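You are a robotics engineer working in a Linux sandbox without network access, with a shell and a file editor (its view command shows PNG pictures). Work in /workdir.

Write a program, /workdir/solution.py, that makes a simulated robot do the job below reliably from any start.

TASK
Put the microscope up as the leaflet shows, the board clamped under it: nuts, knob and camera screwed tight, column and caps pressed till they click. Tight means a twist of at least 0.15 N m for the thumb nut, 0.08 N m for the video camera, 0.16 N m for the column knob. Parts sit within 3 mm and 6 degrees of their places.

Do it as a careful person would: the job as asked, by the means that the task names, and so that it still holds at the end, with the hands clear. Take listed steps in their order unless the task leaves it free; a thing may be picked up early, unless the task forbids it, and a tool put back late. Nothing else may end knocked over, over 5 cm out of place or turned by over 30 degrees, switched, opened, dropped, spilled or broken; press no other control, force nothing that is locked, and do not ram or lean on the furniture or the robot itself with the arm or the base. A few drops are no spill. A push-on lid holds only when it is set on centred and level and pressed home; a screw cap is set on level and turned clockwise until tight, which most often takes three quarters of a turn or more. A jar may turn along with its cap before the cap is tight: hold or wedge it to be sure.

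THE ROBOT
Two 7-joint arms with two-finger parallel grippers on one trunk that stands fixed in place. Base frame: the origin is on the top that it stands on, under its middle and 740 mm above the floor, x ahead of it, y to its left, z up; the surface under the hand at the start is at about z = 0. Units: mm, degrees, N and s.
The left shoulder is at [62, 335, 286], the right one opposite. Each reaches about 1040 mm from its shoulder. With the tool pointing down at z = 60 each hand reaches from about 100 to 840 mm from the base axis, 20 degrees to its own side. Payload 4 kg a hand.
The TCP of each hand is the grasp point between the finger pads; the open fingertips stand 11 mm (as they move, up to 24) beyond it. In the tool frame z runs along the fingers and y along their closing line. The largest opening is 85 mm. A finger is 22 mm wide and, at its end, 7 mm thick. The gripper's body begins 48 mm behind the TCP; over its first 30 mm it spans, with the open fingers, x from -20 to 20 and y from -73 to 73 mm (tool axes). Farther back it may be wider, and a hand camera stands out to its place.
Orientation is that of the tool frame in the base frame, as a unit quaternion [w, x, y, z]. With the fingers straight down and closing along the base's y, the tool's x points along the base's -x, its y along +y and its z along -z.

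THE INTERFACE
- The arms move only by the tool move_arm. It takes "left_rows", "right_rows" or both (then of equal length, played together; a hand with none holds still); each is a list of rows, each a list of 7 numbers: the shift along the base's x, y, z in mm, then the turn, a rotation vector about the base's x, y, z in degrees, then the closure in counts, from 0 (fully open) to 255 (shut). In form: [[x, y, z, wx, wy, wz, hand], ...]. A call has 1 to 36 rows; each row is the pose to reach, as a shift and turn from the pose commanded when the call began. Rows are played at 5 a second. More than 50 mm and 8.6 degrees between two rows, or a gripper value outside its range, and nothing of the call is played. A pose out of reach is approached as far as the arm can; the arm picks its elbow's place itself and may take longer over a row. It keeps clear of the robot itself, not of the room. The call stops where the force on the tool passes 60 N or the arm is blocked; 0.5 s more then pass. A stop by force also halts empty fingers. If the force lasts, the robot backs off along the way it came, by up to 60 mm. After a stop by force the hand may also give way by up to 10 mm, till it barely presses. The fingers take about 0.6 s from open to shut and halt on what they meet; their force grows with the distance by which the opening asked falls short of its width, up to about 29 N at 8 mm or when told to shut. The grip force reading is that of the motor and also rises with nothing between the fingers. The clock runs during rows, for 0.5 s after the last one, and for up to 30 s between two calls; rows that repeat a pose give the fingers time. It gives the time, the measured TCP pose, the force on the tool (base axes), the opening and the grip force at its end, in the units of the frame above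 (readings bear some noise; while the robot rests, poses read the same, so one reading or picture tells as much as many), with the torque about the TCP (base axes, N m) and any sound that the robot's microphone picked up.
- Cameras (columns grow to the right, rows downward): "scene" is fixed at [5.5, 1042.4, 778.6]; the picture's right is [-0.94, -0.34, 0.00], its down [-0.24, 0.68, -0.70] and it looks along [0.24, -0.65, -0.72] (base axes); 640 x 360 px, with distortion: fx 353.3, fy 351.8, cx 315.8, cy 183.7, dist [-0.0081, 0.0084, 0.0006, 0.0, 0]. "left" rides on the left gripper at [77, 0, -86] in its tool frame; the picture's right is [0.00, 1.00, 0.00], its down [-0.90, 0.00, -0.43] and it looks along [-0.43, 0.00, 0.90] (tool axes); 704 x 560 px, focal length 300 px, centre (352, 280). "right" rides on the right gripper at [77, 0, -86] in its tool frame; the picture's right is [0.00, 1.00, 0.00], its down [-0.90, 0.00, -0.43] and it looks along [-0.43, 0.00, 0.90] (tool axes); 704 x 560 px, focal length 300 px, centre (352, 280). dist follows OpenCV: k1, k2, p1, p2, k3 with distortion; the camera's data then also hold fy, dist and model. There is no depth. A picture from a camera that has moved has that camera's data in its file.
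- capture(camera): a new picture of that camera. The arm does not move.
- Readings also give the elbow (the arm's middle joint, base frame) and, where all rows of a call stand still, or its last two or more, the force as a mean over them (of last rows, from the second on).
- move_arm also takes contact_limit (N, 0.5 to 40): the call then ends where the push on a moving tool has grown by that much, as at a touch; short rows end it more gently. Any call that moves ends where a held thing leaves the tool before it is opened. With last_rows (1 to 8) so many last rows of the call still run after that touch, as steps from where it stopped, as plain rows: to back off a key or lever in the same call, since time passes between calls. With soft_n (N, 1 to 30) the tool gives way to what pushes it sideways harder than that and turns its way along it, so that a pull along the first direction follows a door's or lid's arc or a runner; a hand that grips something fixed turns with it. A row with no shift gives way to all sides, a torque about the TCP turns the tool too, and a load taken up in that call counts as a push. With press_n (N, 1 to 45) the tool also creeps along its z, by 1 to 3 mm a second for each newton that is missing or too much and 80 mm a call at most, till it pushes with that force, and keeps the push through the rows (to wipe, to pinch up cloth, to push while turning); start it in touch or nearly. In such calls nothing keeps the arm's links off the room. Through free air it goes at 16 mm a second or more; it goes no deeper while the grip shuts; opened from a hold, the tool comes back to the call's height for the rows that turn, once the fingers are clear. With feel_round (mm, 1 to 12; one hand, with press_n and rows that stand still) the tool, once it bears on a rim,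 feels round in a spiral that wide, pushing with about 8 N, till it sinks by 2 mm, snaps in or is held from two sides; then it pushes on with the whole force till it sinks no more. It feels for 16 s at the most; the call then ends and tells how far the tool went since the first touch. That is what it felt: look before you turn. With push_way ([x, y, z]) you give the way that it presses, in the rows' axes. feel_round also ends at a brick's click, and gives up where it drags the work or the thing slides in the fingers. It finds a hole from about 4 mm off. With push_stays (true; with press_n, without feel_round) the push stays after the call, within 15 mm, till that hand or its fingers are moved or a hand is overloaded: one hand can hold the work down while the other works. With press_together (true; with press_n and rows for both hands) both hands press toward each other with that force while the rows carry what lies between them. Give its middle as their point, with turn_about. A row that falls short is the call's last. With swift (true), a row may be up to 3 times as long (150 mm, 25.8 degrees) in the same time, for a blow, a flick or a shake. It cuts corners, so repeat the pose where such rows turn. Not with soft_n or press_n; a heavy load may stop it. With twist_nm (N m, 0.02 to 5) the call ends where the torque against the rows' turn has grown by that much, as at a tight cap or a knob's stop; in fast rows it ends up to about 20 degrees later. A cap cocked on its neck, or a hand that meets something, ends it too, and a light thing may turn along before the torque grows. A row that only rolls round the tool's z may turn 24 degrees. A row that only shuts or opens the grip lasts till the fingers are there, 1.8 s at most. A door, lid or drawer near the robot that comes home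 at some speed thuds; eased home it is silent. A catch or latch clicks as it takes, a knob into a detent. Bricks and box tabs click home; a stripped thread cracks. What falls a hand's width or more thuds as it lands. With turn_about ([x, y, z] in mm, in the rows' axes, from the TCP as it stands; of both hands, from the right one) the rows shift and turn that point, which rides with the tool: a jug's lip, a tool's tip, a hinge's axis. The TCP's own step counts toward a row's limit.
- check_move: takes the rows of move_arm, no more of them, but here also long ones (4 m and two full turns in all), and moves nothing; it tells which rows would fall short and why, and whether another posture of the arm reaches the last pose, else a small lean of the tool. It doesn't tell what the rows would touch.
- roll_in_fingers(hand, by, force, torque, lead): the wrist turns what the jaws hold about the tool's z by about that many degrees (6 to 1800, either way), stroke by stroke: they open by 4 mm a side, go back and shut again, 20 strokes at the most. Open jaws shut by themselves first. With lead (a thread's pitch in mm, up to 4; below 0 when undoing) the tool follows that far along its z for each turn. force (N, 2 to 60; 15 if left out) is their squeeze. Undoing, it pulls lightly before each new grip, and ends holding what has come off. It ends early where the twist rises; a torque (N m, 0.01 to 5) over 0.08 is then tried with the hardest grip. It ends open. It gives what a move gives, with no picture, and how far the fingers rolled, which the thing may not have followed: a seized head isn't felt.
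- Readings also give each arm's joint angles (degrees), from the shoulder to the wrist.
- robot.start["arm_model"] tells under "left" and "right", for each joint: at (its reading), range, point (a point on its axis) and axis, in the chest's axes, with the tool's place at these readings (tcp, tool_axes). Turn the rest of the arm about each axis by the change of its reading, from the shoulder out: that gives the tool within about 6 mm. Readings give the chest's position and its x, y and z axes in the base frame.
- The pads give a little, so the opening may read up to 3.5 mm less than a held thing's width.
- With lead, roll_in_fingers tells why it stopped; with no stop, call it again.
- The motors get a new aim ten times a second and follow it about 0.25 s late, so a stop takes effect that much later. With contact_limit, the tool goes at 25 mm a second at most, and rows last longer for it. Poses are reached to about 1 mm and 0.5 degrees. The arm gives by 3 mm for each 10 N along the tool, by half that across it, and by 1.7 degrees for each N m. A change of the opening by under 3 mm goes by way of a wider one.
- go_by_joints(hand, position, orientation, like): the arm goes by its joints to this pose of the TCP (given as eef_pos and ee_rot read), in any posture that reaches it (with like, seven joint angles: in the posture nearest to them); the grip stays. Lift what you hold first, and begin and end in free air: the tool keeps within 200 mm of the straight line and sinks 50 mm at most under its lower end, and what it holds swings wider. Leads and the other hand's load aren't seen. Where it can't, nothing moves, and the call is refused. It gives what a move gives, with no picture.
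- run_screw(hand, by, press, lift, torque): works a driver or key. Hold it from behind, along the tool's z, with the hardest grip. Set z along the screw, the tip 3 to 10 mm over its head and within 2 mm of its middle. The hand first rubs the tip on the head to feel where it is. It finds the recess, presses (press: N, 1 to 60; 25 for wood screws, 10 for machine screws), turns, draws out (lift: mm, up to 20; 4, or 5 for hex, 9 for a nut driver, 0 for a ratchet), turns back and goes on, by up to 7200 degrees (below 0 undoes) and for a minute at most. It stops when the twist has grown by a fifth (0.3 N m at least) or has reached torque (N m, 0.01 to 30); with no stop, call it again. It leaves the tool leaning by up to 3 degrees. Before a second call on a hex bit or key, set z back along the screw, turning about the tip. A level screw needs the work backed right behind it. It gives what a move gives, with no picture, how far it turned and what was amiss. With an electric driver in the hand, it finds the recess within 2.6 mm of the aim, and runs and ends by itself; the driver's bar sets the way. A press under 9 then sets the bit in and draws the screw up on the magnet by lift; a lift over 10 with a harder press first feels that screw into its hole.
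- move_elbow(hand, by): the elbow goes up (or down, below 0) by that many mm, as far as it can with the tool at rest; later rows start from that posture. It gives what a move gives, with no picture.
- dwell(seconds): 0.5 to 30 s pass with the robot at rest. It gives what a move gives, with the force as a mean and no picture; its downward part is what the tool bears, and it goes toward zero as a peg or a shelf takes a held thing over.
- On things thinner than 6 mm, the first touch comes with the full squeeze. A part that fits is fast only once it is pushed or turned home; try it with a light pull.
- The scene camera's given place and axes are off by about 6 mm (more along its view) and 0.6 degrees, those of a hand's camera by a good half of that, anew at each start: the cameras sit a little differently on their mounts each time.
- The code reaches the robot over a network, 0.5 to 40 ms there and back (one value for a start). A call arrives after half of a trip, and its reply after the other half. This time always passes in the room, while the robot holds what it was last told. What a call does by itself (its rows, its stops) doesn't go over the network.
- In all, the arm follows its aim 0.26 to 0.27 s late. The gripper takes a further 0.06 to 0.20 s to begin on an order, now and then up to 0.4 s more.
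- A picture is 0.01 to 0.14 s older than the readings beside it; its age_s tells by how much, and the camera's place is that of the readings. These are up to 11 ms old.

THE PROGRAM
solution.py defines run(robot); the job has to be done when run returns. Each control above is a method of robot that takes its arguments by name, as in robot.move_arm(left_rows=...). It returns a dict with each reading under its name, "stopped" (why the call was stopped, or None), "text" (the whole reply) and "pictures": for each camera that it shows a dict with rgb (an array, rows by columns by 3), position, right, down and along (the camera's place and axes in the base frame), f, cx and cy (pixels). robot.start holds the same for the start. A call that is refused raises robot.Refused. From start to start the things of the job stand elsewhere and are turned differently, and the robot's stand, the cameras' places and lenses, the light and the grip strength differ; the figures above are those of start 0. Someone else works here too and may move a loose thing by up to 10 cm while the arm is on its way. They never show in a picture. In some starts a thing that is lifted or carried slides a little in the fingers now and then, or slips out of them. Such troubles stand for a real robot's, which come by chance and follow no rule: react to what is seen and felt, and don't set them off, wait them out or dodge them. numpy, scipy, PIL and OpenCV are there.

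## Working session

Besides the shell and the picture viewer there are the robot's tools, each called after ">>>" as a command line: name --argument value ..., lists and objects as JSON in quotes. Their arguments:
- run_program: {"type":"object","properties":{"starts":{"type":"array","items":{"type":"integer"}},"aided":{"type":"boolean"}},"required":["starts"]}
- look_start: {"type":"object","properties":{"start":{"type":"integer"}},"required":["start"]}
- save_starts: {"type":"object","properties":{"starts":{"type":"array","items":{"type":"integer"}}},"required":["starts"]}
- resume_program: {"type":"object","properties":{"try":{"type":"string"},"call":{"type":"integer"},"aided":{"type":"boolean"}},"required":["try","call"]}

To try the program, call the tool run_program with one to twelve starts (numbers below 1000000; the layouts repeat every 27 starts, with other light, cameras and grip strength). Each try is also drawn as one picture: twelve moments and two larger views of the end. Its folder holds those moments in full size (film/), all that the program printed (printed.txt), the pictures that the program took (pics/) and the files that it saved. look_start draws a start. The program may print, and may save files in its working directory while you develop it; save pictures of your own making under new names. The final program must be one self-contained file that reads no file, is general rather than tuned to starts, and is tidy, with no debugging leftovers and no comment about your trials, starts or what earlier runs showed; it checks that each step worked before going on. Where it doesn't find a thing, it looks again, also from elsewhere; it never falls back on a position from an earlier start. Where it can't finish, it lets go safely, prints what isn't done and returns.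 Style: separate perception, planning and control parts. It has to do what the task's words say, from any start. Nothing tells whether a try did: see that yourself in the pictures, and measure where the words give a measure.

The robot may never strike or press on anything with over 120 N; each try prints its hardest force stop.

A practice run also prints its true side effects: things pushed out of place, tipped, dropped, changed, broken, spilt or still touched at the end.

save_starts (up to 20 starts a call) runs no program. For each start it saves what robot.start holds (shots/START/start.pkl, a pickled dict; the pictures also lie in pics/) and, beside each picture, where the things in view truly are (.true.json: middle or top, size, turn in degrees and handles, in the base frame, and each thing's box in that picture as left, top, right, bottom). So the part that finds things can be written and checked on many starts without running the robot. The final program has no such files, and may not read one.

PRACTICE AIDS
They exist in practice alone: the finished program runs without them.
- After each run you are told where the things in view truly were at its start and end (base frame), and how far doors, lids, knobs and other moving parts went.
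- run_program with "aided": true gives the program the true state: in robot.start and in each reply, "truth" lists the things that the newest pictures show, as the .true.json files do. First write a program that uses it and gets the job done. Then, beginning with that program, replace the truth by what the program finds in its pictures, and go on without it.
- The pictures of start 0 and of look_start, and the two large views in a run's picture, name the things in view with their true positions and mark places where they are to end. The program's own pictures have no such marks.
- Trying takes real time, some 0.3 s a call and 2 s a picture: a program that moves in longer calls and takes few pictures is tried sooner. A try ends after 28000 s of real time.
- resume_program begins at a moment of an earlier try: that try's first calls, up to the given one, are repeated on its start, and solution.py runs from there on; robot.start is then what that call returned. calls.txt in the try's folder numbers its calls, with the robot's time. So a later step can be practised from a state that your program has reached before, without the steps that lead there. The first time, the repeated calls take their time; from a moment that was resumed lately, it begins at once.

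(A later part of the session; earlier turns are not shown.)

```bash
cd /workdir && cat src/23_fit.py src/25_find.py
```

```text
# How far a guess may be off: shifts along a frame's axes, then turns about them.
ON_TABLE = np.array([20.0, 20.0, 0.05, 0.05, 0.05, 20.0])
LEANING = np.array([20.0, 20.0, 1.0, 4.0, 4.0, 20.0])
ANYHOW = np.full(6, 20.0)
CAMERA_SPREAD = np.array([4.0, 4.0, 5.0, 0.4, 0.4, 0.4, 0.7])


def unhidden(points, eye, screens):
    """Which points have none of the screening things between them and the eye."""
    seen = np.ones(len(points), bool)
    for screen in screens:
        rays, way = unit(points[seen] - eye), screen.centre - eye
        if (way @ way - (rays @ way) ** 2 < screen.kind.radius ** 2).any():
            seen[seen] = ~screen.hides(eye, points[seen])
    return seen


def drawn_edges(thing, eye):
    """The samples, in the thing's frame, of the edges that a drawing from the eye would have."""
    points, _, first, second = thing.kind.edges.transpose(1, 0, 2)
    rays = points - carry(inverse(thing.pose), eye)
    one, other = np.sum(rays * first, 1) < 0, np.sum(rays * second, 1) < 0
    return thing.kind.edges[(one != other) | (one & other & (np.sum(first * second, 1) < 0.8))]


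def outline(things, view, screens=(), spacing=2.5):
    """Points on the things' edges that the view shows, and the edges' directions there."""
    edges = [(thing.pose, drawn_edges(thing, view.eye)) for thing in things]
    points = np.concatenate([carry(pose, own[:, 0]) for pose, own in edges])
    ways = np.concatenate([own[:, 1] @ pose[:3, :3].T for pose, own in edges])
    kept = np.flatnonzero(view.shows(points))
    kept = kept[unhidden(points[kept], view.eye, [*things, *screens])]
    kept = kept[thinned(view.project(points[kept]), spacing)]
    return points[kept], ways[kept]


def edge_offsets(things, view, reach, screens):
    """Seeks the picture's edge within so many pixels of each point of the outline.

    Gives the points, the pixels that each crosses its edge by for a mm's shift along each axis,
    how many pixels it should cross, and a weight."""
    points, ways = outline(things, view, screens)
    if not len(points):
        return points, points, np.zeros(0), np.zeros(0)
    pixels = view.project(points)
    along = unit(view.project(points + 0.1 * ways) - pixels)
    across, steps = along[:, ::-1] * (1, -1), np.arange(-reach - 1, reach + 1.1, 0.5)
    lines = pixels[:, None] + steps[:, None] * across[:, None]
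    profiles = np.sqrt(np.mean([cv2.remap(view.rgb, np.float32(lines + k * along[:, None]), None,
                                          cv2.INTER_LINEAR) for k in (-1, 0, 1)], 0, np.float32) + 4)
    slopes = cv2.GaussianBlur(length(profiles[:, 2:] - profiles[:, :-2]), (5, 1), 1)
    before, middle, after, steps = slopes[:, :-2], slopes[:, 1:-1], slopes[:, 2:], steps[2:-2]
    peaks = (middle > before) & (middle >= after)
    best = np.arange(len(points)), (peaks * middle * np.exp(-1.5 * (steps / reach) ** 2)).argmax(1)
    before, middle, after = before[best], middle[best], after[best]
    finer = np.clip(0.25 * (before - after) / np.minimum(before - 2 * middle + after, -1e-6), -1, 1)
    rates = np.sum((view.project(points[:, None] + 0.1 * np.eye(3)) - pixels[:, None])
                   * across[:, None], 2) / 0.1
    return points, rates, steps[best[1]] + finer, peaks[best] * np.minimum(middle / 0.6, 1) ** 2


def motion_rates(points, rates, frame):
    """How many pixels the points cross their edges by for each unit of a step in a frame."""
    turning = np.radians(np.cross(points - frame[:3, 3], rates))
    return np.c_[rates @ frame[:3, :3], turning @ frame[:3, :3]]


def robust_step(rows, offsets, weights, gone, spread, reach):
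    """The step that best explains the offsets; stray ones count for little."""
    stiffness, trust = 3.0 / spread ** 2, weights
    for _ in range(5):
        step = np.linalg.solve(rows.T @ (rows * trust[:, None]) + np.diag(stiffness),
                               rows.T @ (trust * offsets) - stiffness * gone)
        trust = weights / (1 + ((offsets - rows @ step) * 3.5 / reach) ** 2) ** 2
    return step


def fit(things, views, spread, reaches, frame=None, screens=()):
    """Moves the things as one body until their edges lie on those of the pictures."""
    frame = shift(*things[0].centre) if frame is None else frame
    guesses, gone = [thing.pose for thing in things], np.zeros(6)
    for reach in reaches:
        found = [edge_offsets(things, view, reach, screens) for view in views]
        points, rates, offsets, weights = (np.concatenate(part) for part in zip(*found))
        rows = motion_rates(points, rates, frame @ shift(*gone[:3]))
        gone += robust_step(rows, offsets, weights, gone, spread, reach)
        for thing, guess in zip(things, guesses):
            thing.pose = moved(frame, gone) @ inverse(frame) @ guess


def calibrate(camera, views, things):
    """Finds how a camera sits on its mount, from things on the table that its views show."""
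    things = [Thing(thing.kind, thing.pose) for thing in things
              if sum(view.shows(thing.centre) for view in views) >= 3]
    if len(things) < 2:
        return
    spread = np.concatenate([CAMERA_SPREAD] + [ON_TABLE] * len(things))
    for reach in (9, 6, 4, 3, 2, 2):
        found = []
        for (k, thing), view in itertools.product(enumerate(things), views):
            if view.shows(thing.centre):
                points, rates, offsets, weights = edge_offsets([thing], view, reach, ())
                rows, axis = np.zeros((len(points), len(spread))), view.pose[:3, 2]
                rows[:, :6] = -motion_rates(points, rates, view.pose)
                rows[:, 6] = -(rates @ axis) * ((points - view.eye) @ axis) / 100
                rows[:, 7 + 6 * k:13 + 6 * k] = motion_rates(points, rates, shift(*thing.centre))
                found.append((rows, offsets, weights))
        gone = np.r_[camera.error, np.zeros(6 * len(things))]
        step = robust_step(*(np.concatenate(part) for part in zip(*found)), gone, spread, reach)
        camera.error = camera.error + step[:7]
        for view in views:
            view.apply_calibration()
        for thing, own in zip(things, step[7:].reshape(-1, 6)):
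            thing.pose = shift(*own[:3]) @ turned_about(thing.centre, own[3:]) @ thing.pose
    camera.calibrated = True


def some_of(indices, count):
    return indices[np.linspace(0, len(indices) - 1, min(count, len(indices))).astype(int)]


class Pattern:
    """What is seen of a thing from one place: points on its edges and faces, in its own frame."""

    def __init__(self, thing, eye, count, screens=()):
        edges = drawn_edges(thing, eye)
        edges = edges[some_of(np.arange(len(edges)), 2 * count)]
        own = np.flatnonzero(unhidden(carry(thing.pose, edges[:, 0]), eye, [thing]))
        bare = own[unhidden(carry(thing.pose, edges[own, 0]), eye, screens)]
        self.edges, self.share = edges[some_of(bare, count)], len(bare) / max(len(own), 1)
        points, normals, colours = thing.kind.skin
        facing = np.sum(unit(carry(inverse(thing.pose), eye) - points) * normals, 1)
        inner = np.flatnonzero((facing > 0.3) & thing.kind.off_edges)
        inner = some_of(inner, 2 * count)
        inner = some_of(inner[unhidden(carry(thing.pose, points[inner]), eye, [thing, *screens])], count)
        self.spots = points[inner]
        self.bounds = np.array([COLOURS[colour] for colour in colours[inner]]).reshape(-1, 2, 3)

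    def match(self, poses, view, wary=True):
        """For each pose, how well the view agrees (0 to 1) and what share of the thing it shows.

        If wary, nothing that looks like the table counts."""
        pixels = view.project(carry(poses, self.edges[:, 0]))
        along = unit(view.project(carry(poses, self.edges[:, 0] + self.edges[:, 1])) - pixels)
        found, shown = view.at(view.edges, pixels) / 127, view.at(view.free, pixels)
        alike = (found[..., 0] * (along[..., 1] ** 2 - along[..., 0] ** 2)
                 - found[..., 1] * 2 * along[..., 0] * along[..., 1])
        edges = np.sum(shown * np.clip(alike, 0, 1) ** 2, -1) / (shown.sum(-1) + 1)
        pixels = view.project(carry(poses, self.spots))
        right = has_colour(view.colours_at(pixels), self.bounds) & ~(wary & view.at(view.table, pixels))
        free = view.at(view.free, pixels)
        colours = np.sum(free * right, -1) / (free.sum(-1) + 0.5)
        return edges * colours, self.share * shown.sum(-1) / max(len(self.edges), 1)

    def merit(self, poses, view):
        agreement, share = self.match(poses, view)
        return agreement * np.minimum(share / 0.7, 1.0)


def edge_pixels(view, region):
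    """Pixels on the ridges of edges, each twice: with either normal and the colour on that side."""
    rows, columns = np.nonzero(view.ridges & region & (view.free > 0))
    pixels, found = np.c_[columns, rows], view.edges[rows, columns].astype(float)
    normals = spin(heading(found) / 2)[:, :2, 0]
    pixels, normals = np.vstack([pixels, pixels]), np.vstack([normals, -normals])
    return [np.float32(part) for part in (pixels, normals, view.colours_at(pixels + 2.2 * normals))]


def anchors(thing, count):
    """Places round a resting thing's outline from above: a point, the way inward and the colour."""
    eye = thing.centre + 1e5 * Z
    points, ways, first, second = (thing.kind.edges @ thing.pose[:3, :3].T).transpose(1, 0, 2)
    points = points + thing.pose[:3, 3]
    rim = np.flatnonzero(((first[:, 2] > 0.05) != (second[:, 2] > 0.05)) & (np.abs(ways[:, 2]) < 0.2))
    rim = rim[unhidden(points[rim], eye, [thing])]
    inward = unit(np.cross(ways[rim], Z))
    inward *= -np.sign(np.sum(inward * (first + second)[rim], 1))[:, None]
    outer = unhidden((points[rim] - 2 * inward) * (1, 1, 0), eye, [thing])
    chosen = some_of(np.flatnonzero(outer)[np.argsort(heading(points[rim][outer] - thing.centre))],
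                     count + 1)[:count]
    nearest = cKDTree(thing.points).query(points[rim][chosen] + 2 * inward[chosen])[1]
    return list(zip(points[rim][chosen], inward[chosen], thing.kind.skin[2][nearest]))


def apart(poses, merits, kind, count):
    """The indices of the best poses that differ from each other by more than a fit would mend."""
    places, left, chosen = carry(poses, [kind.centre])[:, 0], merits.copy(), []
    while len(chosen) < count and left.max(initial=0) > 0.1:
        chosen.append(left.argmax())
        alike = (poses[chosen[-1]] @ kind.likenesses)[:, :3, :3].reshape(-1, 9)
        aligned = (poses[:, :3, :3].reshape(-1, 9) @ alike.T).max(1) > 2.7
        left[aligned & (length(places - places[chosen[-1]]) < 10)] = 0
    return chosen


def better_half(marks):
    marks = np.sort(marks)
    return marks[(len(marks) - 1) // 2:].sum() / (len(marks) // 2 + 1.2)


def agreement(thing, views, screens=()):
    """How well the better half of the views that show a thing agree with it; None without any."""
    marks = []
    for view in views:
        if view.shows(thing.points[::7]).mean() > 0.3:
            mark, share = Pattern(thing, view.eye, 80, screens).match(thing.pose, view)
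            if share > 0.35:
                marks.append(mark)
    return better_half(marks) if marks else None


def overlap(one, other, filled=True):
    """Whether two things, their holes filled or not, would take up much of the same space."""
    if length(one.centre - other.centre) > one.kind.radius + other.kind.radius:
        return False
    for a, b in ((one, other), (other, one)):
        points = carry(inverse(b.pose) @ a.pose, a.kind.skin[0][::3] - a.kind.skin[1][::3])
        inside = [solid.depth_of(points, filled) > 1 for solid in b.kind.solids]
        if np.any(inside, 0).mean() > 0.12:
            return True
    return False


class Finder:
    """Finds things that lie on the table, wherever the views show them."""

    def __init__(self, views, table, anywhere=False):
        self.views, self.table, self.ridges = views, table, []
        for view in views:
            by_table = cv2.dilate(view.table.view(np.uint8), np.ones((61, 61))) > 0
            self.ridges.append(edge_pixels(view, by_table | anywhere))

    def pass_over(self, thing):
        """Leaves a thing's own edges out of further searches."""
        for k, (view, ridge) in enumerate(zip(self.views, self.ridges)):
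            kept = view.at(view.mask_of(carry(thing.pose, thing.kind.corners), 3), ridge[0]) == 0
            self.ridges[k] = [part[kept] for part in ridge]

    def guesses_in(self, view, ridge, resting, marks, pattern):
        """The poses in which one of the marks on a thing's outline falls on an edge of its colour."""
        pixels, normals, colours = ridge
        poses = []
        for point, inward, colour in marks:
            kept = has_colour(colours, np.array(COLOURS[colour]))
            places = view.on_level(pixels[kept], point[2])
            along = view.on_level(pixels[kept] + normals[kept, ::-1] * (1, -1), point[2]) - places
            kept = (length(places - view.eye) < 2 * view.eye[2]) & (self.table.depth_of(places) > -30)
            turned = spin(heading(along[kept]) - 90 - heading(inward))
            turned[:, :3, 3] = places[kept]
            poses.append(turned @ (shift(*-point) @ resting.pose))
        poses = np.concatenate(poses)
        for spots in (slice(0, None, 9), slice(4, None, 5)):
            pixels = view.project(carry(poses, pattern.spots[spots]))
            right = has_colour(view.colours_at(pixels), pattern.bounds[spots]) & ~view.at(view.table, pixels)
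            free = view.at(view.free, pixels)
            poses = poses[np.sum(right * free, 1) > 0.6 * free.sum(1)]
        return poses[apart(poses, pattern.merit(poses, view), resting.kind, 5)]

    def guesses(self, resting):
        """Poses of a thing that rests in one way, with the merit of each in all the views."""
        marks, pattern = anchors(resting, 8), Pattern(resting, resting.centre + 1e5 * Z, 36)
        poses = np.concatenate([self.guesses_in(view, ridge, resting, marks, pattern)
                                for view, ridge in zip(self.views, self.ridges)])
        matches = np.array([pattern.match(poses, view) for view in self.views])
        return poses, np.array([better_half(marks[shares > 0.5]) for marks, shares in matches.T])

    def candidates(self, kind, count, known, rests):
        """Roughly placed things of a kind where none of the known ones is, the likeliest first."""
        found = [self.guesses(Thing(kind, rest)) for rest in rests]
        poses, merits = (np.concatenate(part) for part in zip(*found))
        things = [Thing(kind, pose) for pose in poses[apart(poses, merits, kind, 3 * count)]]
        return [thing for thing in things if not any(overlap(thing, other) for other in known)][:count]

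    def find(self, kind, count, known, rests=None):
        """The best things of a kind with their agreements."""
        marks, chosen = {}, []
        for thing in self.candidates(kind, 4 * count, known, rests or kind.usual_rests):
            views = best_views(thing, self.views, 7)
            fit([thing], views, ON_TABLE, (30, 15, 6, 3) if kind is LEAFLET else (6, 3), screens=known)
            if kind.found_lying:
                fit([thing], views, LEANING, (3, 2), screens=known)
            marks[thing] = agreement(thing, views, known) or 0.0
        for thing in sorted(marks, key=marks.get, reverse=True):
            if not any(overlap(thing, other) for other in known + chosen):
                chosen.append(thing)
        return [(thing, marks[thing]) for thing in chosen]


def best_views(thing, views, count):
    """The nearest views that show most of a thing."""
    points = thing.points[::7]
    showing = [view for view in views if view.shows(points).mean() > 0.4]
    return sorted(showing or views, key=lambda view: length(view.eye - thing.centre))[:count]


CONVINCING = 0.4


def find_kit(views, table):
    """All that is laid out, as far as the hand cameras' views show it; calibrates those cameras."""
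    sets = {camera: [view for view in views if view.camera is camera]
            for camera in dict.fromkeys(view.camera for view in views)}
    for camera, own in sets.items():
        finder, landmarks = Finder(own, table), []
        for kind in (FOOT, STAGE, BRACKET, LENS_ARM, BOARD, VIDEO, SPACER, NUT):
            landmarks += [thing for thing, mark in finder.find(kind, LAID_OUT[kind], landmarks)[:LAID_OUT[kind]]
                          if mark > 0.6 * CONVINCING]
        calibrate(camera, own, landmarks)
    finder, things = Finder([view for view in views if view.camera.calibrated] or views, table), []
    for kind, count in LAID_OUT.items():
        found = finder.find(kind, count, things)
        for thing in [thing for thing, mark in found[:count] if mark > CONVINCING]:
            things.append(thing)
            if kind is not FULL_RACK:
                finder.pass_over(thing)
    for camera, own in sets.items():
        calibrate(camera, own, [thing for thing in things
                                if thing.kind is not LEAFLET and not thing.kind.found_lying])
    return things


def find_clutter(views, table, things):
    """Points on whatever else stands on the table: the space through which no view sees it."""
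    cells = lattice(*(np.arange(low, high, 8.0) for low, high in zip(table.low + 20, table.high - 10)))
    cells = cells @ table.axes.T
    known = np.concatenate([thing.points for thing in things])
    cells = cells[cKDTree(known[known[:, 2] < 110, :2]).query(cells[:, :2])[0] > 22]
    cells = cells[np.sum([view.shows(cells) for view in views], 0) > 1]
    bare = [cv2.dilate(view.table.view(np.uint8), np.ones((9, 9))) & view.free for view in views]
    layers = []
    for height in np.arange(14, 280, 10.0):
        cells[:, 2] = height
        cells = cells[~np.any([view.at(mask, view.project(cells)) for view, mask in zip(views, bare)], 0)]
        layers.append(cells.copy())
    return np.concatenate(layers)
```

```bash
cd /workdir && cat src/27_track.py src/30_routes.py
```

```text
IN_FINGERS = np.array([0.35, 0.3, 3.0, 1.0, 6.0, 1.0])
PLAY = np.array([1.0, 1.0, 0.15, 0.3, 0.3, 1.5])
ASKEW = np.array([1.0, 1.0, 1.0, 2.0, 2.0, 5.0])
CHANCE, RECOGNISED = 0.18, 0.3     # marks of agreement between a thing and a picture


def likest(kind, pose, model):
    """Of the poses that look the same, the one that is nearest to a model."""
    angle, share = heading(model[:3, 0] @ pose[:3, :3]), 360 / kind.symmetry
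    return pose @ spin(angle if kind.symmetry == ROUND else share * round(angle / share))


def mark_in(things, view, screens):
    """How well one view agrees with some things, of which it may show little."""
    marks, shares = np.transpose([
        Pattern(thing, view.eye, 150, [other for other in (*things, *screens) if other is not thing])
        .match(thing.pose, view, wary=False) for thing in things])
    weights = shares * [thing.kind.radius for thing in things] + 1e-6
    return float(np.average(marks, weights=weights) * min(1.0, shares.sum() / 0.2))


def adopt_best(thing, trials, view, screens):
    """Gives a thing the pose of the best trial if that is good enough; the first is favoured."""
    marks = np.array([mark_in([trial], view, screens) for trial in trials])
    marks[1:] *= 0.88
    if marks.max() < RECOGNISED:
        return False
    thing.pose = likest(thing.kind, trials[marks.argmax()].pose, thing.pose)
    return True


def find_again(thing, view, table, others):
    """Measures a loose thing from close by, though it may have been moved. False if it is gone."""
    kind, level = thing.kind, thing.pose[2, 2] > 0.9999 and thing.kind is not SCREEN
    trials = [Thing(kind, turned_about(thing.centre, angle * Z) @ thing.pose)
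              for angle in ((0, 180) if kind.symmetry == 1 else (0,))]
    rest = shift(*-thing.pose[:2, 3]) @ thing.pose
    trials += [found for found, mark in Finder([view], table).find(kind, 1, others, [rest])
               if mark > CONVINCING and length(found.centre - thing.centre) < 140]
    for trial in trials:
        fit([trial], [view], ON_TABLE, (10, 5), screens=others)
        fit([trial], [view], ON_TABLE if level else LEANING, (3, 2), screens=others)
    return adopt_best(thing, trials, view, others)


def find_held(thing, view, tool, opening):
    """Measures how a thing sits in the fingers, in which it may have sunk or swung."""
    frame = tool @ shift(z=fingertip(opening) - 7)
    frame = frame @ spin(heading(frame[2, [2, 0]]), 1)
    slides = np.array([frame @ shift(z=-drop) @ spin(swing, 1)
                       for drop in np.arange(0, 25, 1.0) for swing in np.arange(-60, 61, 2.0)])
    poses = slides @ inverse(frame) @ thing.pose
    merits = Pattern(thing, view.eye, 100).match(poses, view, wary=False)
    best = np.argsort(-merits[0] * np.sqrt(merits[1]))[:3]
    trials = [Thing(thing.kind, pose) for pose in (thing.pose, *poses[best])]
    for trial in trials:
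        fit([trial], [view], IN_FINGERS, (6, 4, 2, 2), frame)
    return adopt_best(thing, trials, view, ())


def ledges(things, near):
    """The heights, roughly, of the level faces round a place on which something could come to lie."""
    faces = [thing.points[thing.kind.skin[1] @ thing.pose[2, :3] > 0.9]
             for thing in things if thing.kind is not ROBOT_STAND]
    points = np.concatenate(faces)
    points = points[length((points - near)[:, :2]) < 220]
    heights, counts = np.unique(np.round(points[thinned(points, 8.0), 2] / 14), return_counts=True)
    return sorted({0.0, *14 * heights[counts > 8]})


def laid_flat(thing, others):
    """A copy of a thing that rests squarely on what is under it."""
    kind = thing.kind
    rest = min((alike for rest in kind.rests for alike in rest @ kind.likenesses),
               key=lambda rest: angle_between(rest[2, :3], thing.pose[2, :3]))
    up = thing.pose[:3, :3] @ rest[2, :3]
    flat = Thing(kind, turned_about(thing.centre, unit(np.cross(up, Z)) * angle_between(up, Z)) @ thing.pose)
    bottom = flat.pose[2, 3] - rest[2, 3]
    heights = flat.heights_under(np.concatenate([other.points for other in others]), -2.0)
    return Thing(kind, shift(z=heights[heights < bottom + 9].max(initial=0.0) - bottom) @ flat.pose)


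def misfit(thing, others):
    """How far a thing is sunk into the table or into others, or else how far it floats from them."""
    points = thing.points
    depths = [solid.depth_of(carry(inverse(other.pose), points)).max()
              for other in others for solid in other.kind.solids]
    return abs(max(-points[:, 2].min(), *depths))


def find_fallen(kind, views, table, others, near, guesses=()):
    """Things of a kind with their agreements, however and on whatever they lie; the best first."""
    rests = [shift(z=height) @ rest for rest in kind.rests for height in ledges(others, near)]
    twins = [other for other in others if other.kind is kind]
    things = Finder(views, table, anywhere=True).candidates(kind, 10, twins, rests + kind.usual_rests)
    found = []
    for thing in things + [Thing(kind, pose) for pose in guesses]:
        fit([thing], views, ANYHOW, (10, 6, 4, 2), screens=others)
        flat = laid_flat(thing, others)
        fit([flat], views, ON_TABLE, (4, 2), screens=others)
        for trial, trust in ((flat, 1.0), (thing, 0.9)):
            if not any(overlap(trial, other, filled=other in twins) for other in others):
                own = best_views(trial, views, 4)
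                mark = trust * np.mean([mark_in([trial], view, others) for view in own])
                mark *= np.interp(misfit(trial, others), (1, 5), (1, 0.7))
                extent = np.mean([len(outline([trial], view, others)[0]) for view in own])
                found.append(((mark - CHANCE) * extent, trial, mark))
    return [(thing, mark) for _, thing, mark in sorted(found, key=lambda entry: -entry[0])]


class Assembly:
    """The foot and the parts that have been fitted to it."""

    def __init__(self, foot):
        self.foot, self.parts = foot, {}

    @property
    def things(self):
        return [self.foot, *self.parts.values()]

    def berth_for(self, step):
        host = next(thing for thing in self.things if thing.kind is step.host)
        return Berth(step.kind, step.place, host, step.travel, step)

    def move_to(self, pose):
        motion = pose @ inverse(self.foot.pose)
        for thing in self.things:
            thing.pose = motion @ thing.pose

    def measure(self, view, room):
        """Brings the pose of the whole up to date. False if the view doesn't show it."""
        others = [thing for thing in room.things if thing not in self.things]
        found = Finder([view], room.table).find(FOOT, 1, [])
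        last, trials = self.foot.pose, []
        for pose in [last] + [foot.pose for foot, _ in found[:2] if max(gap(foot.pose, last)) > 4]:
            self.move_to(pose)
            fit(self.things, [view], ON_TABLE, (8, 4, 2), screens=others)
            mark = mark_in(self.things, view, others)
            trials.append((0.8 * mark if trials else mark, self.foot.pose))
        mark, pose = max(trials, key=lambda trial: trial[0])
        self.move_to(pose if mark > RECOGNISED else last)
        return mark > RECOGNISED

    def exact(self, berth, view, screens):
        """A berth's pose as a view shows it, with the play of its host."""
        if not berth.host or berth.host is self.foot:
            return berth.pose
        family = [berth.host] + [part for step, part in self.parts.items()
                                 if step.host is berth.host.kind and step.kind is SPACER]
        copies = [replace(thing) for thing in family]
        fit(copies, [view], PLAY, (6, 3, 2), shift(z=berth.travel) @ berth.pose,
            [thing for thing in screens if thing not in family])
        return copies[0].pose @ berth.place


def is_at(part, pose):
    """Whether a part is well within the task's tolerance of a pose."""
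    pose = likest(part.kind, pose, part.pose)
    return length(part.centre - carry(pose, part.kind.centre)) < 2.4 and gap(part.pose, pose)[1] < 5


def sits_at(part, pose, view, screens):
    """Whether a view shows a part at a pose; the part gets the pose that is seen."""
    trials = [Thing(part.kind, start) for start in (pose, part.pose)]
    for trial in trials:
        fit([trial], [view], ASKEW, (6, 3, 2), screens=screens)
    part.pose = pose
    return adopt_best(part, trials, view, screens) and is_at(part, pose)


# ======================================================================================
# Planning
# ======================================================================================

ROOMY = 25.0                # more room than this is no better
SCANT = 2.0                 # the least room through which the arm is moved at speed
LOOKING_HEIGHT = 345.0
ABOVE_ALL = 295.0           # nothing on the table is taller
NO_LOAD = np.zeros((0, 4))
PARKED = np.array([[swing, 0.0, 0.0, 80.0, 0.0, 100.0, 0.0] for swing in (-110, -135, -160)])


@dataclass
class Room:
    """What is known of the robot's surroundings."""
    table: Table
    things: list
    clutter: np.ndarray = field(default_factory=lambda: np.zeros((0, 3)))
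    surveyed: bool = False
    mishaps: list = field(default_factory=list)     # tool poses that were aimed for in vain

    def besides(self, *things):
        return [thing for thing in self.things if thing not in things]

    def points(self, without=()):
        return np.concatenate([self.clutter] + [thing.points for thing in self.besides(*without)])


class Obstacles:
    """What one arm has to keep clear of.

    The pads are taken to stay above a floor, so that nothing lower is in their way."""

    def __init__(self, room, hand, other_joints=PARKED[0], without=()):
        self.hand, self.table, self.mishaps = hand, room.table, room.mishaps
        self.level = 0.0 if room.surveyed else ABOVE_ALL
        self.other = whole_arm_balls(OTHER[hand], other_joints)
        points = room.points(without)
        self.above = cache(lambda floor: cKDTree(points[points[:, 2] > floor - 0.2],
                                                 compact_nodes=False, balanced_tree=False))

    def room_for_balls(self, middles, radii, tree):
        """The least room round the balls of each row."""
        room = np.minimum(self.table.from_walls(middles) - radii, ROOMY)
        for group in (radii <= 12, radii > 12):
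            if group.any():
                nearest = tree.query(middles[:, group], distance_upper_bound=radii[group].max() + ROOMY)[0]
                room[:, group] = np.minimum(room[:, group], nearest - radii[group])
        return room.min(1)

    def room_for_hand(self, tools, opening, load=NO_LOAD, floor=0.0):
        """The room round the hand. That round the pads counts more, as their place is surer."""
        balls = np.vstack([hand_balls(round(opening)), load])
        middles, radii = carry(tools, balls[:, :3]), balls[:, 3]
        pad = radii < PAD_THICKNESS * 0.7
        return np.min([3 * self.room_for_balls(middles[:, pad], radii[pad], self.above(round(floor, 1))) - 1.5,
                       self.room_for_balls(middles[:, ~pad], radii[~pad], self.above(0.0)),
                       (middles[:, ~pad, 2] - radii[~pad]).min(1) - self.level], 0)

    def room_for_arm(self, joints, opening, load=NO_LOAD, tools=None, floor=0.0):
        tools = chain(self.hand, joints)[2] if tools is None else tools
        links = link_middles(self.hand, joints)[:, 3:]
        bulk = np.concatenate([links, carry(tools, [(0, 0, 0), (50, 0, -100), (30, 0, -200), (0, 0, -300)])], 1)
        to_other = length(bulk[:, :, None] - self.other[:, :3]) - self.other[:, 3] - 65
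        return np.min([self.room_for_hand(tools, opening, load, floor), to_other.min((1, 2)),
                       self.room_for_balls(links, np.full(links.shape[1], ARM_RADIUS), self.above(0.0))], 0)


def raised(hand, joints, height):
    """The posture with the tool at least that high, drawn in as far as that needs."""
    _, wrist, tool = chain(hand, joints)
    rise = max(0.0, height - tool[2, 3])
    way = wrist + rise * Z - SHOULDER[hand]
    reach = min(length(way[:2]), np.sqrt(max(720.0 ** 2 - way[2] ** 2, 1.0)))
    pull = unit(way[:2]) * reach - way[:2] if rise else (0, 0)
    return posture(hand, shift(*pull, rise) @ tool, is_flipped(joints)) if rise else joints


def tucked(start, end):
    """Two postures between which the hand swings high up and close to the arm's own axis."""
    roll = np.copysign(90.0, start[6] + end[6])
    return [np.array([joints[0], -22.0, 0.0, 92.0, 0.0, 104.0, roll]) for joints in (start, end)]


def folded(start, end, share):
    """A posture between two others in which a straight wrist doesn't reach far out."""
    swing = start[0] + share * (end[0] - start[0])
    return np.r_[swing, -25.0, 0.0, 130.0, (start + end)[4:] * (0.5, 0.0, 0.5)]


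class Router:
    """Finds ways for an arm from one posture to another."""

    def __init__(self, obstacles, start, end, opening, load=NO_LOAD):
        self.obstacles, self.hand, self.opening, self.load = obstacles, obstacles.hand, opening, load
        self.start, self.end = start, end
        self.end_places, self.end_rooms = self.survey(np.array([start, end]))

    def survey(self, joints):
        """The tool's place and the room round the arm in each posture."""
        tools = chain(self.hand, joints)[2]
        room = self.obstacles.room_for_arm(joints, self.opening, self.load, tools)
        return tools[:, :3, 3], np.minimum(room, tools[:, 2, 3] - 25 - self.obstacles.level)

    def tightest(self, stops):
        """The least room on a way, of the places that have less than is wanted there."""
        if slack(np.array(stops)).min() < min(0.0, slack(self.start).min(), slack(self.end).min()):
            return -np.inf
        places, room = self.survey(np.concatenate([between(a, b, 3.0) for a, b in zip(stops, stops[1:])]))
        wanted = self.end_rooms - 1.5 + 0.1 * length(places[:, None] - self.end_places)
        return room[room < wanted.min(1, initial=18.0)].min(initial=np.inf)

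    def ways_out(self, joints):
        """The best few ways that lead aside from a posture and then up."""
        tool = chain(self.hand, joints)[2]
        asides = [shift(*reach * way[:2], 35) @ tool
                  for reach in (50, 120) for way in spin(np.arange(0, 360, 45))[:, 0]]
        asides = posture(self.hand, np.array(asides), is_flipped(joints))
        asides = [joints] + [aside for aside in asides if self.tightest([joints, aside]) > SCANT]
        ways = [max(([aside, raised(self.hand, aside, height)] for aside in asides),
                    key=lambda way: self.tightest([joints, *way])) for height in (190, 310, 430)]
        return [way for way in ways if self.tightest([joints, *way]) > SCANT]

    def detours(self):
        """Series of postures that might lead from the start to the end, the low and plain ones first."""
        over = [[raised(self.hand, joints, height) for joints in (self.start, self.end)]
                for height in (130, 190, 250, 310, 370, 430)]
        if is_flipped(self.start) != is_flipped(self.end):
            for (up, down), share in itertools.product(over[2:], (0.5, 0.0, 1.0)):
                yield [up, folded(up, down, share), down]
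        yield from [[], *over]
        yield from ([up, *tucked(up, down), down] for up, down in over[1::2])
        for up, down in itertools.product(self.ways_out(self.start), self.ways_out(self.end)):
            for middle in ([], tucked(up[-1], down[-1]), [folded(up[-1], down[-1], 0.5)]):
                yield up + middle + down[::-1]

    def route(self, skipped=0):
        """The postures of the first roomy way, or else of the least tight; None if there is none."""
        best_room, best = SCANT, None
        for detour in itertools.islice(self.detours(), skipped, None):
            stops = [self.start, *detour, self.end]
            if len(self.load) and len({is_flipped(joints) for joints in stops}) > 1:
                continue
            room = self.tightest(stops)
            if room > best_room:
                best_room, best = room, stops
            if room == np.inf:
                break
        return best and straightened(self.hand, best)


def straightened(hand, stops):
    """The stops after the first, with more wherever the tool would stray far from a line."""
    route = []
    for start, end in zip(stops, stops[1:]):
        if np.abs(end - start).max() > 0.05:
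            track = chain(hand, np.linspace(start, end, 9))[2][:, :3, 3]
            strays = (length(track - np.linspace(track[0], track[-1], 9)).max() > 100
                      or np.abs(end - start).max() > 130 or track[:, 2].min() < track[[0, -1], 2].min() - 30)
            route += straightened(hand, [start, (start + end) / 2, end]) if strays else [end]
    return route


def postures_round(hand, place, height):
    """For each of four sides, postures from which the camera sees a place; the best first."""
    outward = heading(place - SHOULDER[hand])
    return [posture(hand, np.array([
        shift(*place) @ spin(outward) @ spin(-lean, 1) @ spin(side + aside) @ DOWN
        @ shift(0.36 * above - 46, 0, -above)
        for above in (height, height + 90, height + 200) for lean in (0, 25, -20) for aside in (0, 25, -25)]))
        for side in (45, 135, 225, 315)]


def survey_postures(hand, offset):
    """Postures on two rings round an arm, from which its camera sees all within its reach."""
    stops = [(265, 0, swing) for swing in np.arange(-90, 91, 45) + 45 * offset]
    stops += [(535, 12, swing) for swing in np.arange(100, -81, -20) + 20 * offset]
    tools = np.array([shift(*SHOULDER[hand][:2]) @ spin(SIDE[hand] * swing)
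                      @ shift(reach, 0, LOOKING_HEIGHT) @ spin(180 - tilt, 1) @ spin(180)
                      for reach, tilt, swing in stops])
    return posture(hand, tools)
```

```bash
cd /workdir && cat src/35_grasps.py
```

```text
STAND_OFF = 70.0            # from where the hand looks at a part before it takes it
HOVER = 42.0                # how far over its goal a part is held while the hand looks at both
LEAST_ROOM = 1.2
STEEPEST = 68.0
LONGEST_STROKE = 140
FAIR, DEAR = 6.5, 20.0      # costs of one transfer
REGRASP = 2.5               # the cost of setting a part down and taking it up again
TILTS = (np.arange(0, 360, 90)[:, None] + (0, 7, 15, 25, 35, 45, 55, 65, 75, 83)).ravel()


@dataclass(eq=False)
class Berth:
    """A place out of which a part is lifted straight up, or into which it is lowered."""
    kind: Kind
    place: np.ndarray       # in the host's frame, if there is a host
    host: Thing = None
    travel: float = 3.0     # the height over the place at which part and berth first meet
    step: Step = None       # the step that is done once the part is here

    @property
    def pose(self):
        return self.host.pose @ self.place if self.host else self.place

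    @property
    def thread(self):
        return self.step.thread if self.step else None

    @property
    def floor(self):
        """The height that the fingertips stay above."""
        if self.host:
            return self.pose[2, 3] + self.kind.finger_floor
        return max(carry(self.pose, self.kind.corners)[:, 2].min() + 0.4, 1.2)

    @property
    def lie(self):
        """The row that gives the height of the part's own points over that floor."""
        return tuple((self.pose[2] - (0, 0, 0, self.floor)).round(3))


@dataclass(eq=False)
class Grasp:
    tool: np.ndarray        # in the part's frame
    width: float
    cost: float = 0.0


@dataclass
class Stance:
    """How an arm stands while the part that it holds is in a berth."""
    likeness: np.ndarray    # the part's turn against the berth
    joints: np.ndarray
    opening: float          # of the fingers as they come or leave
    cost: float
    stroke: float = 0.0     # how far the hand can turn the part clockwise from here


@dataclass
class Transfer:
    part: Thing
    hand: str
    grasp: Grasp
    take: Stance
    source: Berth
    goal: Berth
    cost: float


def tool_places(grip, tool, ups):
    """Places for a tool that is turned in one way, with its pads on a grip and above the floors.

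    Each of the ups gives a point's height over one floor."""
    tip, poses = fingertip(grip.width), []
    axes = ups[:, :3] @ (grip.frame @ tool)[:3, :3]
    reach = grip.breadth / 2 - 9
    sideways = np.r_[0, -4, 4, between([-reach], [reach], 14)[:, 0] if reach > 8 else []]
    top = max(grip.high - 12, (grip.low + grip.high) / 2)
    heights = np.r_[np.arange(top, max(grip.low, top - 60), -18), top + 4, top + 8, top + 11]
    for margin, x, z in itertools.product((0.0, 4.4), sideways, heights):
        pose = grip.frame @ shift(x, 0, z) @ tool @ shift(z=10 - tip)
        for up, along in zip(ups, axes * (1, 0, 1)):
            lowest = up @ pose @ (0, 0, tip, 1) - abs(along[0]) * PAD_WIDTH / 2
            pose, margin = pose @ shift(*along * max(0.0, margin - lowest)), 0.0
        if all(length(pose[:3, 3] - other[:3, 3]) > 1.5 for other in poses):
            poses.append(pose)
    return poses


def looseness(kind, grip, tool, ups):
    """A cost for pads that cover little of a grip or are far from the centre of gravity."""
    tip = fingertip(grip.width)
    face = lattice(np.linspace(-0.5, 0.5, 41) * grip.breadth, [0],
                   np.linspace(grip.low, grip.high, 31))
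    on_pad = carry(inverse(tool) @ grip.frame, face)
    on_pad = on_pad[(np.abs(on_pad[:, 0]) < PAD_WIDTH / 2 - 1)
                    & (on_pad[:, 2] < tip - 0.5) & (on_pad[:, 2] > tip - PAD_LENGTH)]
    if len(on_pad) < 3 or tip - on_pad[:, 2].min() < 2.5:
        return np.inf
    middle, bite = on_pad.mean(0), tip - on_pad[:, 2].min()
    lever = length(np.cross(carry(tool, middle) - kind.centre, ups[:, :3])).max()
    return 8 / bite + 3 / length(on_pad.std(0)) + (middle[0] / 6) ** 2 + (lever / 40) ** 2


@lru_cache(maxsize=32)
def grasps_for(kind, *lies):
    """The ways to hold a part that suit each of its lies, the best first."""
    ups, grasps = np.array(lies), []
    for grip, tool in itertools.product(kind.grips, spin(TILTS, 1) @ DOWN):
        axes = ups[:, :3] @ (grip.frame @ tool)[:3, :3]
        tilts = angle_between(axes, -Z)
        if tilts.max() < STEEPEST and np.abs(axes[:, 1]).max() < 0.35:
            cost = grip.cost + np.sum((tilts / 45) ** 2 + tilts / 60)
            for pose in tool_places(grip, tool, ups):
                loose = looseness(kind, grip, pose, ups)
                grasps += [Grasp(pose @ flip, grip.width, cost + loose) for flip in spin((0, 180))]
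    return sorted(grasps, key=lambda grasp: grasp.cost)


@lru_cache(maxsize=4096)
def clears_its_part(kind, grasp):
    balls = hand_balls(round(grasp.width + 6))
    middles = carry(grasp.tool @ np.array([shift(z=-back) for back in (0, 10, 25)]), balls[:, :3])
    return (kind.skin_tree.query(middles, distance_upper_bound=62)[0] - balls[:, 3]).min() > 0.8


def awkwardness(joints):
    """A cost for postures near the joints' limits or with a straight elbow or wrist."""
    near_limits = np.sum(np.maximum(0, 1 - slack(joints) / 18) ** 2, -1)
    straight_wrist = np.maximum(0, 1 - np.abs(joints[..., 5]) / 30) ** 2
    cost = 2 * near_limits + 4 * straight_wrist + np.abs(joints[..., [4, 6]]).sum(-1) / 400
    return np.where((slack(joints).min(-1) > 1) & (np.abs(joints[..., 5]) > 10), cost, np.inf)


def tightness(room):
    """A cost for having little room."""
    return np.where(room > LEAST_ROOM, 4 * np.maximum(0.0, 1 - room / 14) ** 2, np.inf)


def is_upright(pose):
    return abs(pose[2, 2]) > 0.9


def within_reach(hand, berth):
    return length((berth.pose[:3, 3] - SHOULDER[hand])[:2]) < 960


def lean_from(one, other, kind):
    """How far a part has to be tipped to get from one lie into another."""
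    return angle_between((one @ kind.likenesses)[:, 2, :3], other[2, :3]).min()


def way_out(part, room):
    """How far a part has to rise to be clear of what it is threaded on or stuck in."""
    heights = part.heights_under(room.points([part]), 2.0) - part.points[:, 2].min()
    heights = np.r_[3.0, np.sort(heights[heights > 3]), np.inf]
    return heights[np.argmax(np.diff(heights) > 8)]


class Approach:
    """Finds how one hand can come at one berth."""

    def __init__(self, obstacles, berth, leeway=0.0):
        self.obstacles, self.hand, self.berth, self.leeway = obstacles, obstacles.hand, berth, leeway
        self.floor, self.stances = berth.floor, {}

    def room_at(self, tools, joints, opening):
        return self.obstacles.room_for_arm(joints, opening, NO_LOAD, tools, self.floor) + self.leeway

    def misgivings(self, tools):
        """A cost for each tool pose that is like one with which something went wrong."""
        return np.array([sum(REGRASP for other in self.obstacles.mishaps if max(gap(tool, other)) < 25)
                         for tool in tools])

    def stroke_from(self, tool, joints, opening):
        """How far the hand can swing clockwise round the berth's axis."""
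        angles, pose = np.arange(0, LONGEST_STROKE + 1, 10), self.berth.pose
        tools = pose @ spin(-angles) @ inverse(pose) @ tool
        track = posture(self.hand, tools, is_flipped(joints))
        fine = ((awkwardness(track) < 3.5)
                & (np.abs(np.diff(track, axis=0, prepend=track[:1])).max(1) < 25)
                & (self.room_at(tools, track, opening) > LEAST_ROOM))
        return angles[max(0, np.cumprod(fine).sum() - 1)]

    def stance(self, grasp, flipped):
        if (grasp, flipped) not in self.stances:
            self.stances[grasp, flipped] = self.best_stance(grasp, flipped)
        return self.stances[grasp, flipped]

    def best_stance(self, grasp, flipped):
        berth, best, least = self.berth, None, np.inf
        likenesses = berth.kind.likenesses if is_upright(berth.pose) else np.eye(4)[None]
        tools = berth.pose @ likenesses @ grasp.tool
        if np.isinf(awkwardness(posture(self.hand, tools, flipped))).all():
            return None
        costs = tightness(self.obstacles.room_for_hand(tools, grasp.width, floor=self.floor) + self.leeway)
        if np.isinf(costs).all():
            return None
        costs += self.misgivings(tools)
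        outward = [tools @ shift(z=-back) for back in (0, 8, 20, 40, STAND_OFF)]
        upward = [shift(z=rise) @ tools for rise in np.linspace(0, berth.travel + HOVER, 5)]
        tools = np.stack(outward + upward, 1)
        joints = posture(self.hand, tools, flipped)
        awkward = awkwardness(joints).max(-1)
        for k in np.argsort(costs + awkward):
            if costs[k] + awkward[k] >= least:
                break
            way, track = tools[k], joints[k]
            shut = self.room_at(way[5:], track[5:], grasp.width).min()
            for spare, cost in ((8.0, 0.0), (5.0, 0.3), (3.0, 1.0)) if shut > LEAST_ROOM else ():
                opening = grasp.width + 2 * spare
                room = min(shut, self.room_at(way[:5], track[:5], opening).min())
                cost += awkward[k] + tightness(room)
                if cost < least:
                    stroke = (self.stroke_from(way[0], track[0], opening) if berth.thread
                              else LONGEST_STROKE)
                    cost += 2 * (LONGEST_STROKE / max(stroke, 1) - 1)
                    if stroke >= 40 and cost < least:
                        best = Stance(likenesses[k], track[0], opening, cost, stroke)
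                        least = 0.8 * cost - 0.1
                if room == shut:
                    break
        return best


class Planner:
    """Plans the transfers of one part. The hands come with a cost for using each."""

    def __init__(self, room, hands, part):
        self.room, self.hands, self.part = room, hands, part
        self.source = Berth(part.kind, part.pose, travel=way_out(part, room))
        obstacles = cache(lambda hand: Obstacles(room, hand, without=[part]))
        self.approach = cache(lambda hand, berth: Approach(obstacles(hand), berth))

    def transfer(self, source, goal, budget):
        """The best way from one berth to another in a single grasp, if any is cheap enough."""
        kind, best = self.part.kind, None
        hands = [hand for hand in self.hands if within_reach(hand, source) and within_reach(hand, goal)]
        grasps = grasps_for(kind, source.lie, goal.lie)
        for grasp, hand, flipped in itertools.product(grasps, hands, (False, True)):
            cost = self.hands[hand] + grasp.cost + 1.2 * flipped
            ends = self.approach(hand, source), self.approach(hand, goal)
            for end in sorted(ends, key=lambda approach: -len(approach.stances)):
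                stance = cost < budget and clears_its_part(kind, grasp) and end.stance(grasp, flipped)
                cost += stance.cost if stance else np.inf
            if cost < budget:
                best = Transfer(self.part, hand, grasp, ends[0].stance(grasp, flipped), source, goal, cost)
                budget = 0.9 * cost - 0.1
        return best

    def first_of(self, count, source, goal, budget):
        """The first of so many transfers from one berth to another, with the cost of them all."""
        if count == 1:
            return self.transfer(source, goal, min(budget, DEAR))
        best = None
        for stopover in self.stopovers if self.transfer(goal, goal, DEAR) else ():
            first = self.transfer(source, stopover, min(budget - 2 * REGRASP, DEAR))
            onward = first and self.first_of(count - 1, stopover, goal, budget - first.cost - REGRASP)
            if onward:
                best = replace(first, cost=first.cost + REGRASP + onward.cost)
                budget = 0.9 * best.cost
                if best.cost < FAIR * count:
                    break
        return best

    def free_spots(self, count):
        """Places on the table with much room round them, where both hands reach if that can be."""
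        spots = lattice(np.arange(120, 620, 20.0), np.arange(-700, 900, 20.0), [0.0])
        space = cKDTree(self.room.points([self.part])[:, :2]).query(spots[:, :2])[0]
        space = np.minimum(space, self.room.table.depth_of(spots)) - self.part.kind.radius
        merit = np.minimum(space, 60.0)
        for shoulder in SHOULDER.values():
            merit -= 0.2 * np.maximum(0, np.abs(length(spots[:, :2] - shoulder[:2]) - 480) - 190)
        chosen = []
        for spot in spots[space > 8][np.argsort(-merit[space > 8])]:
            if len(chosen) < count and all(length(spot - other) > 120 for other in chosen):
                chosen.append(spot)
        return chosen

    @cached_property
    def stopovers(self):
        """Berths in which the part can be left, to be taken up anew."""
        room, kind, lie, berths = self.room, self.part.kind, self.part.pose, []
        for host in room.things if kind is LAMP else ():
            for place, yaw in itertools.product(LAMP_SOCKETS.get(host.kind, ()), (0, 180, 90, 270)):
                berth = Berth(kind, shift(*place) @ spin(yaw), host, 16.5)
                others = cKDTree(room.points([self.part, host]))
                if others.query(Thing(kind, berth.pose).points)[0].min() > 6:
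                    berths.append(berth)
        usual = kind.usual_rests[0]
        rests = sorted(kind.rests, key=lambda rest: lean_from(rest, lie, kind) if kind.found_lying
                       else lean_from(rest, usual, kind) + lean_from(rest, lie, kind) / 2)
        for rest, spot in itertools.product(rests[:1 if kind.found_lying or lie[2, 2] > 0.9 else 2],
                                            self.free_spots(3)):
            rest = min(rest @ kind.likenesses, key=lambda alike: angle_between(alike[2, :3], lie[2, :3]))
            rest = shift(*-carry(rest, kind.centre)[:2]) @ rest
            yaws = np.arange(0, 360 / (kind.symmetry if is_upright(rest) else 1), 60)
            berths += [Berth(kind, shift(*spot) @ yaw @ rest) for yaw in spin(yaws)]
        return berths


def plan_transfer(room, hands, parts, goal):
    """Which of the parts to take and where to bring it: to the goal, or else to a stopover."""
    planners, best = [Planner(room, hands, part) for part in parts], None
    for count in (1, 2, 3):
        for planner in planners:
            if count == 1 or not best or best.cost > FAIR * count:
                best = planner.first_of(count, planner.source, goal, best.cost if best else np.inf) or best
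        if best and best.cost < FAIR * (count + 1):
            break
    return best
```

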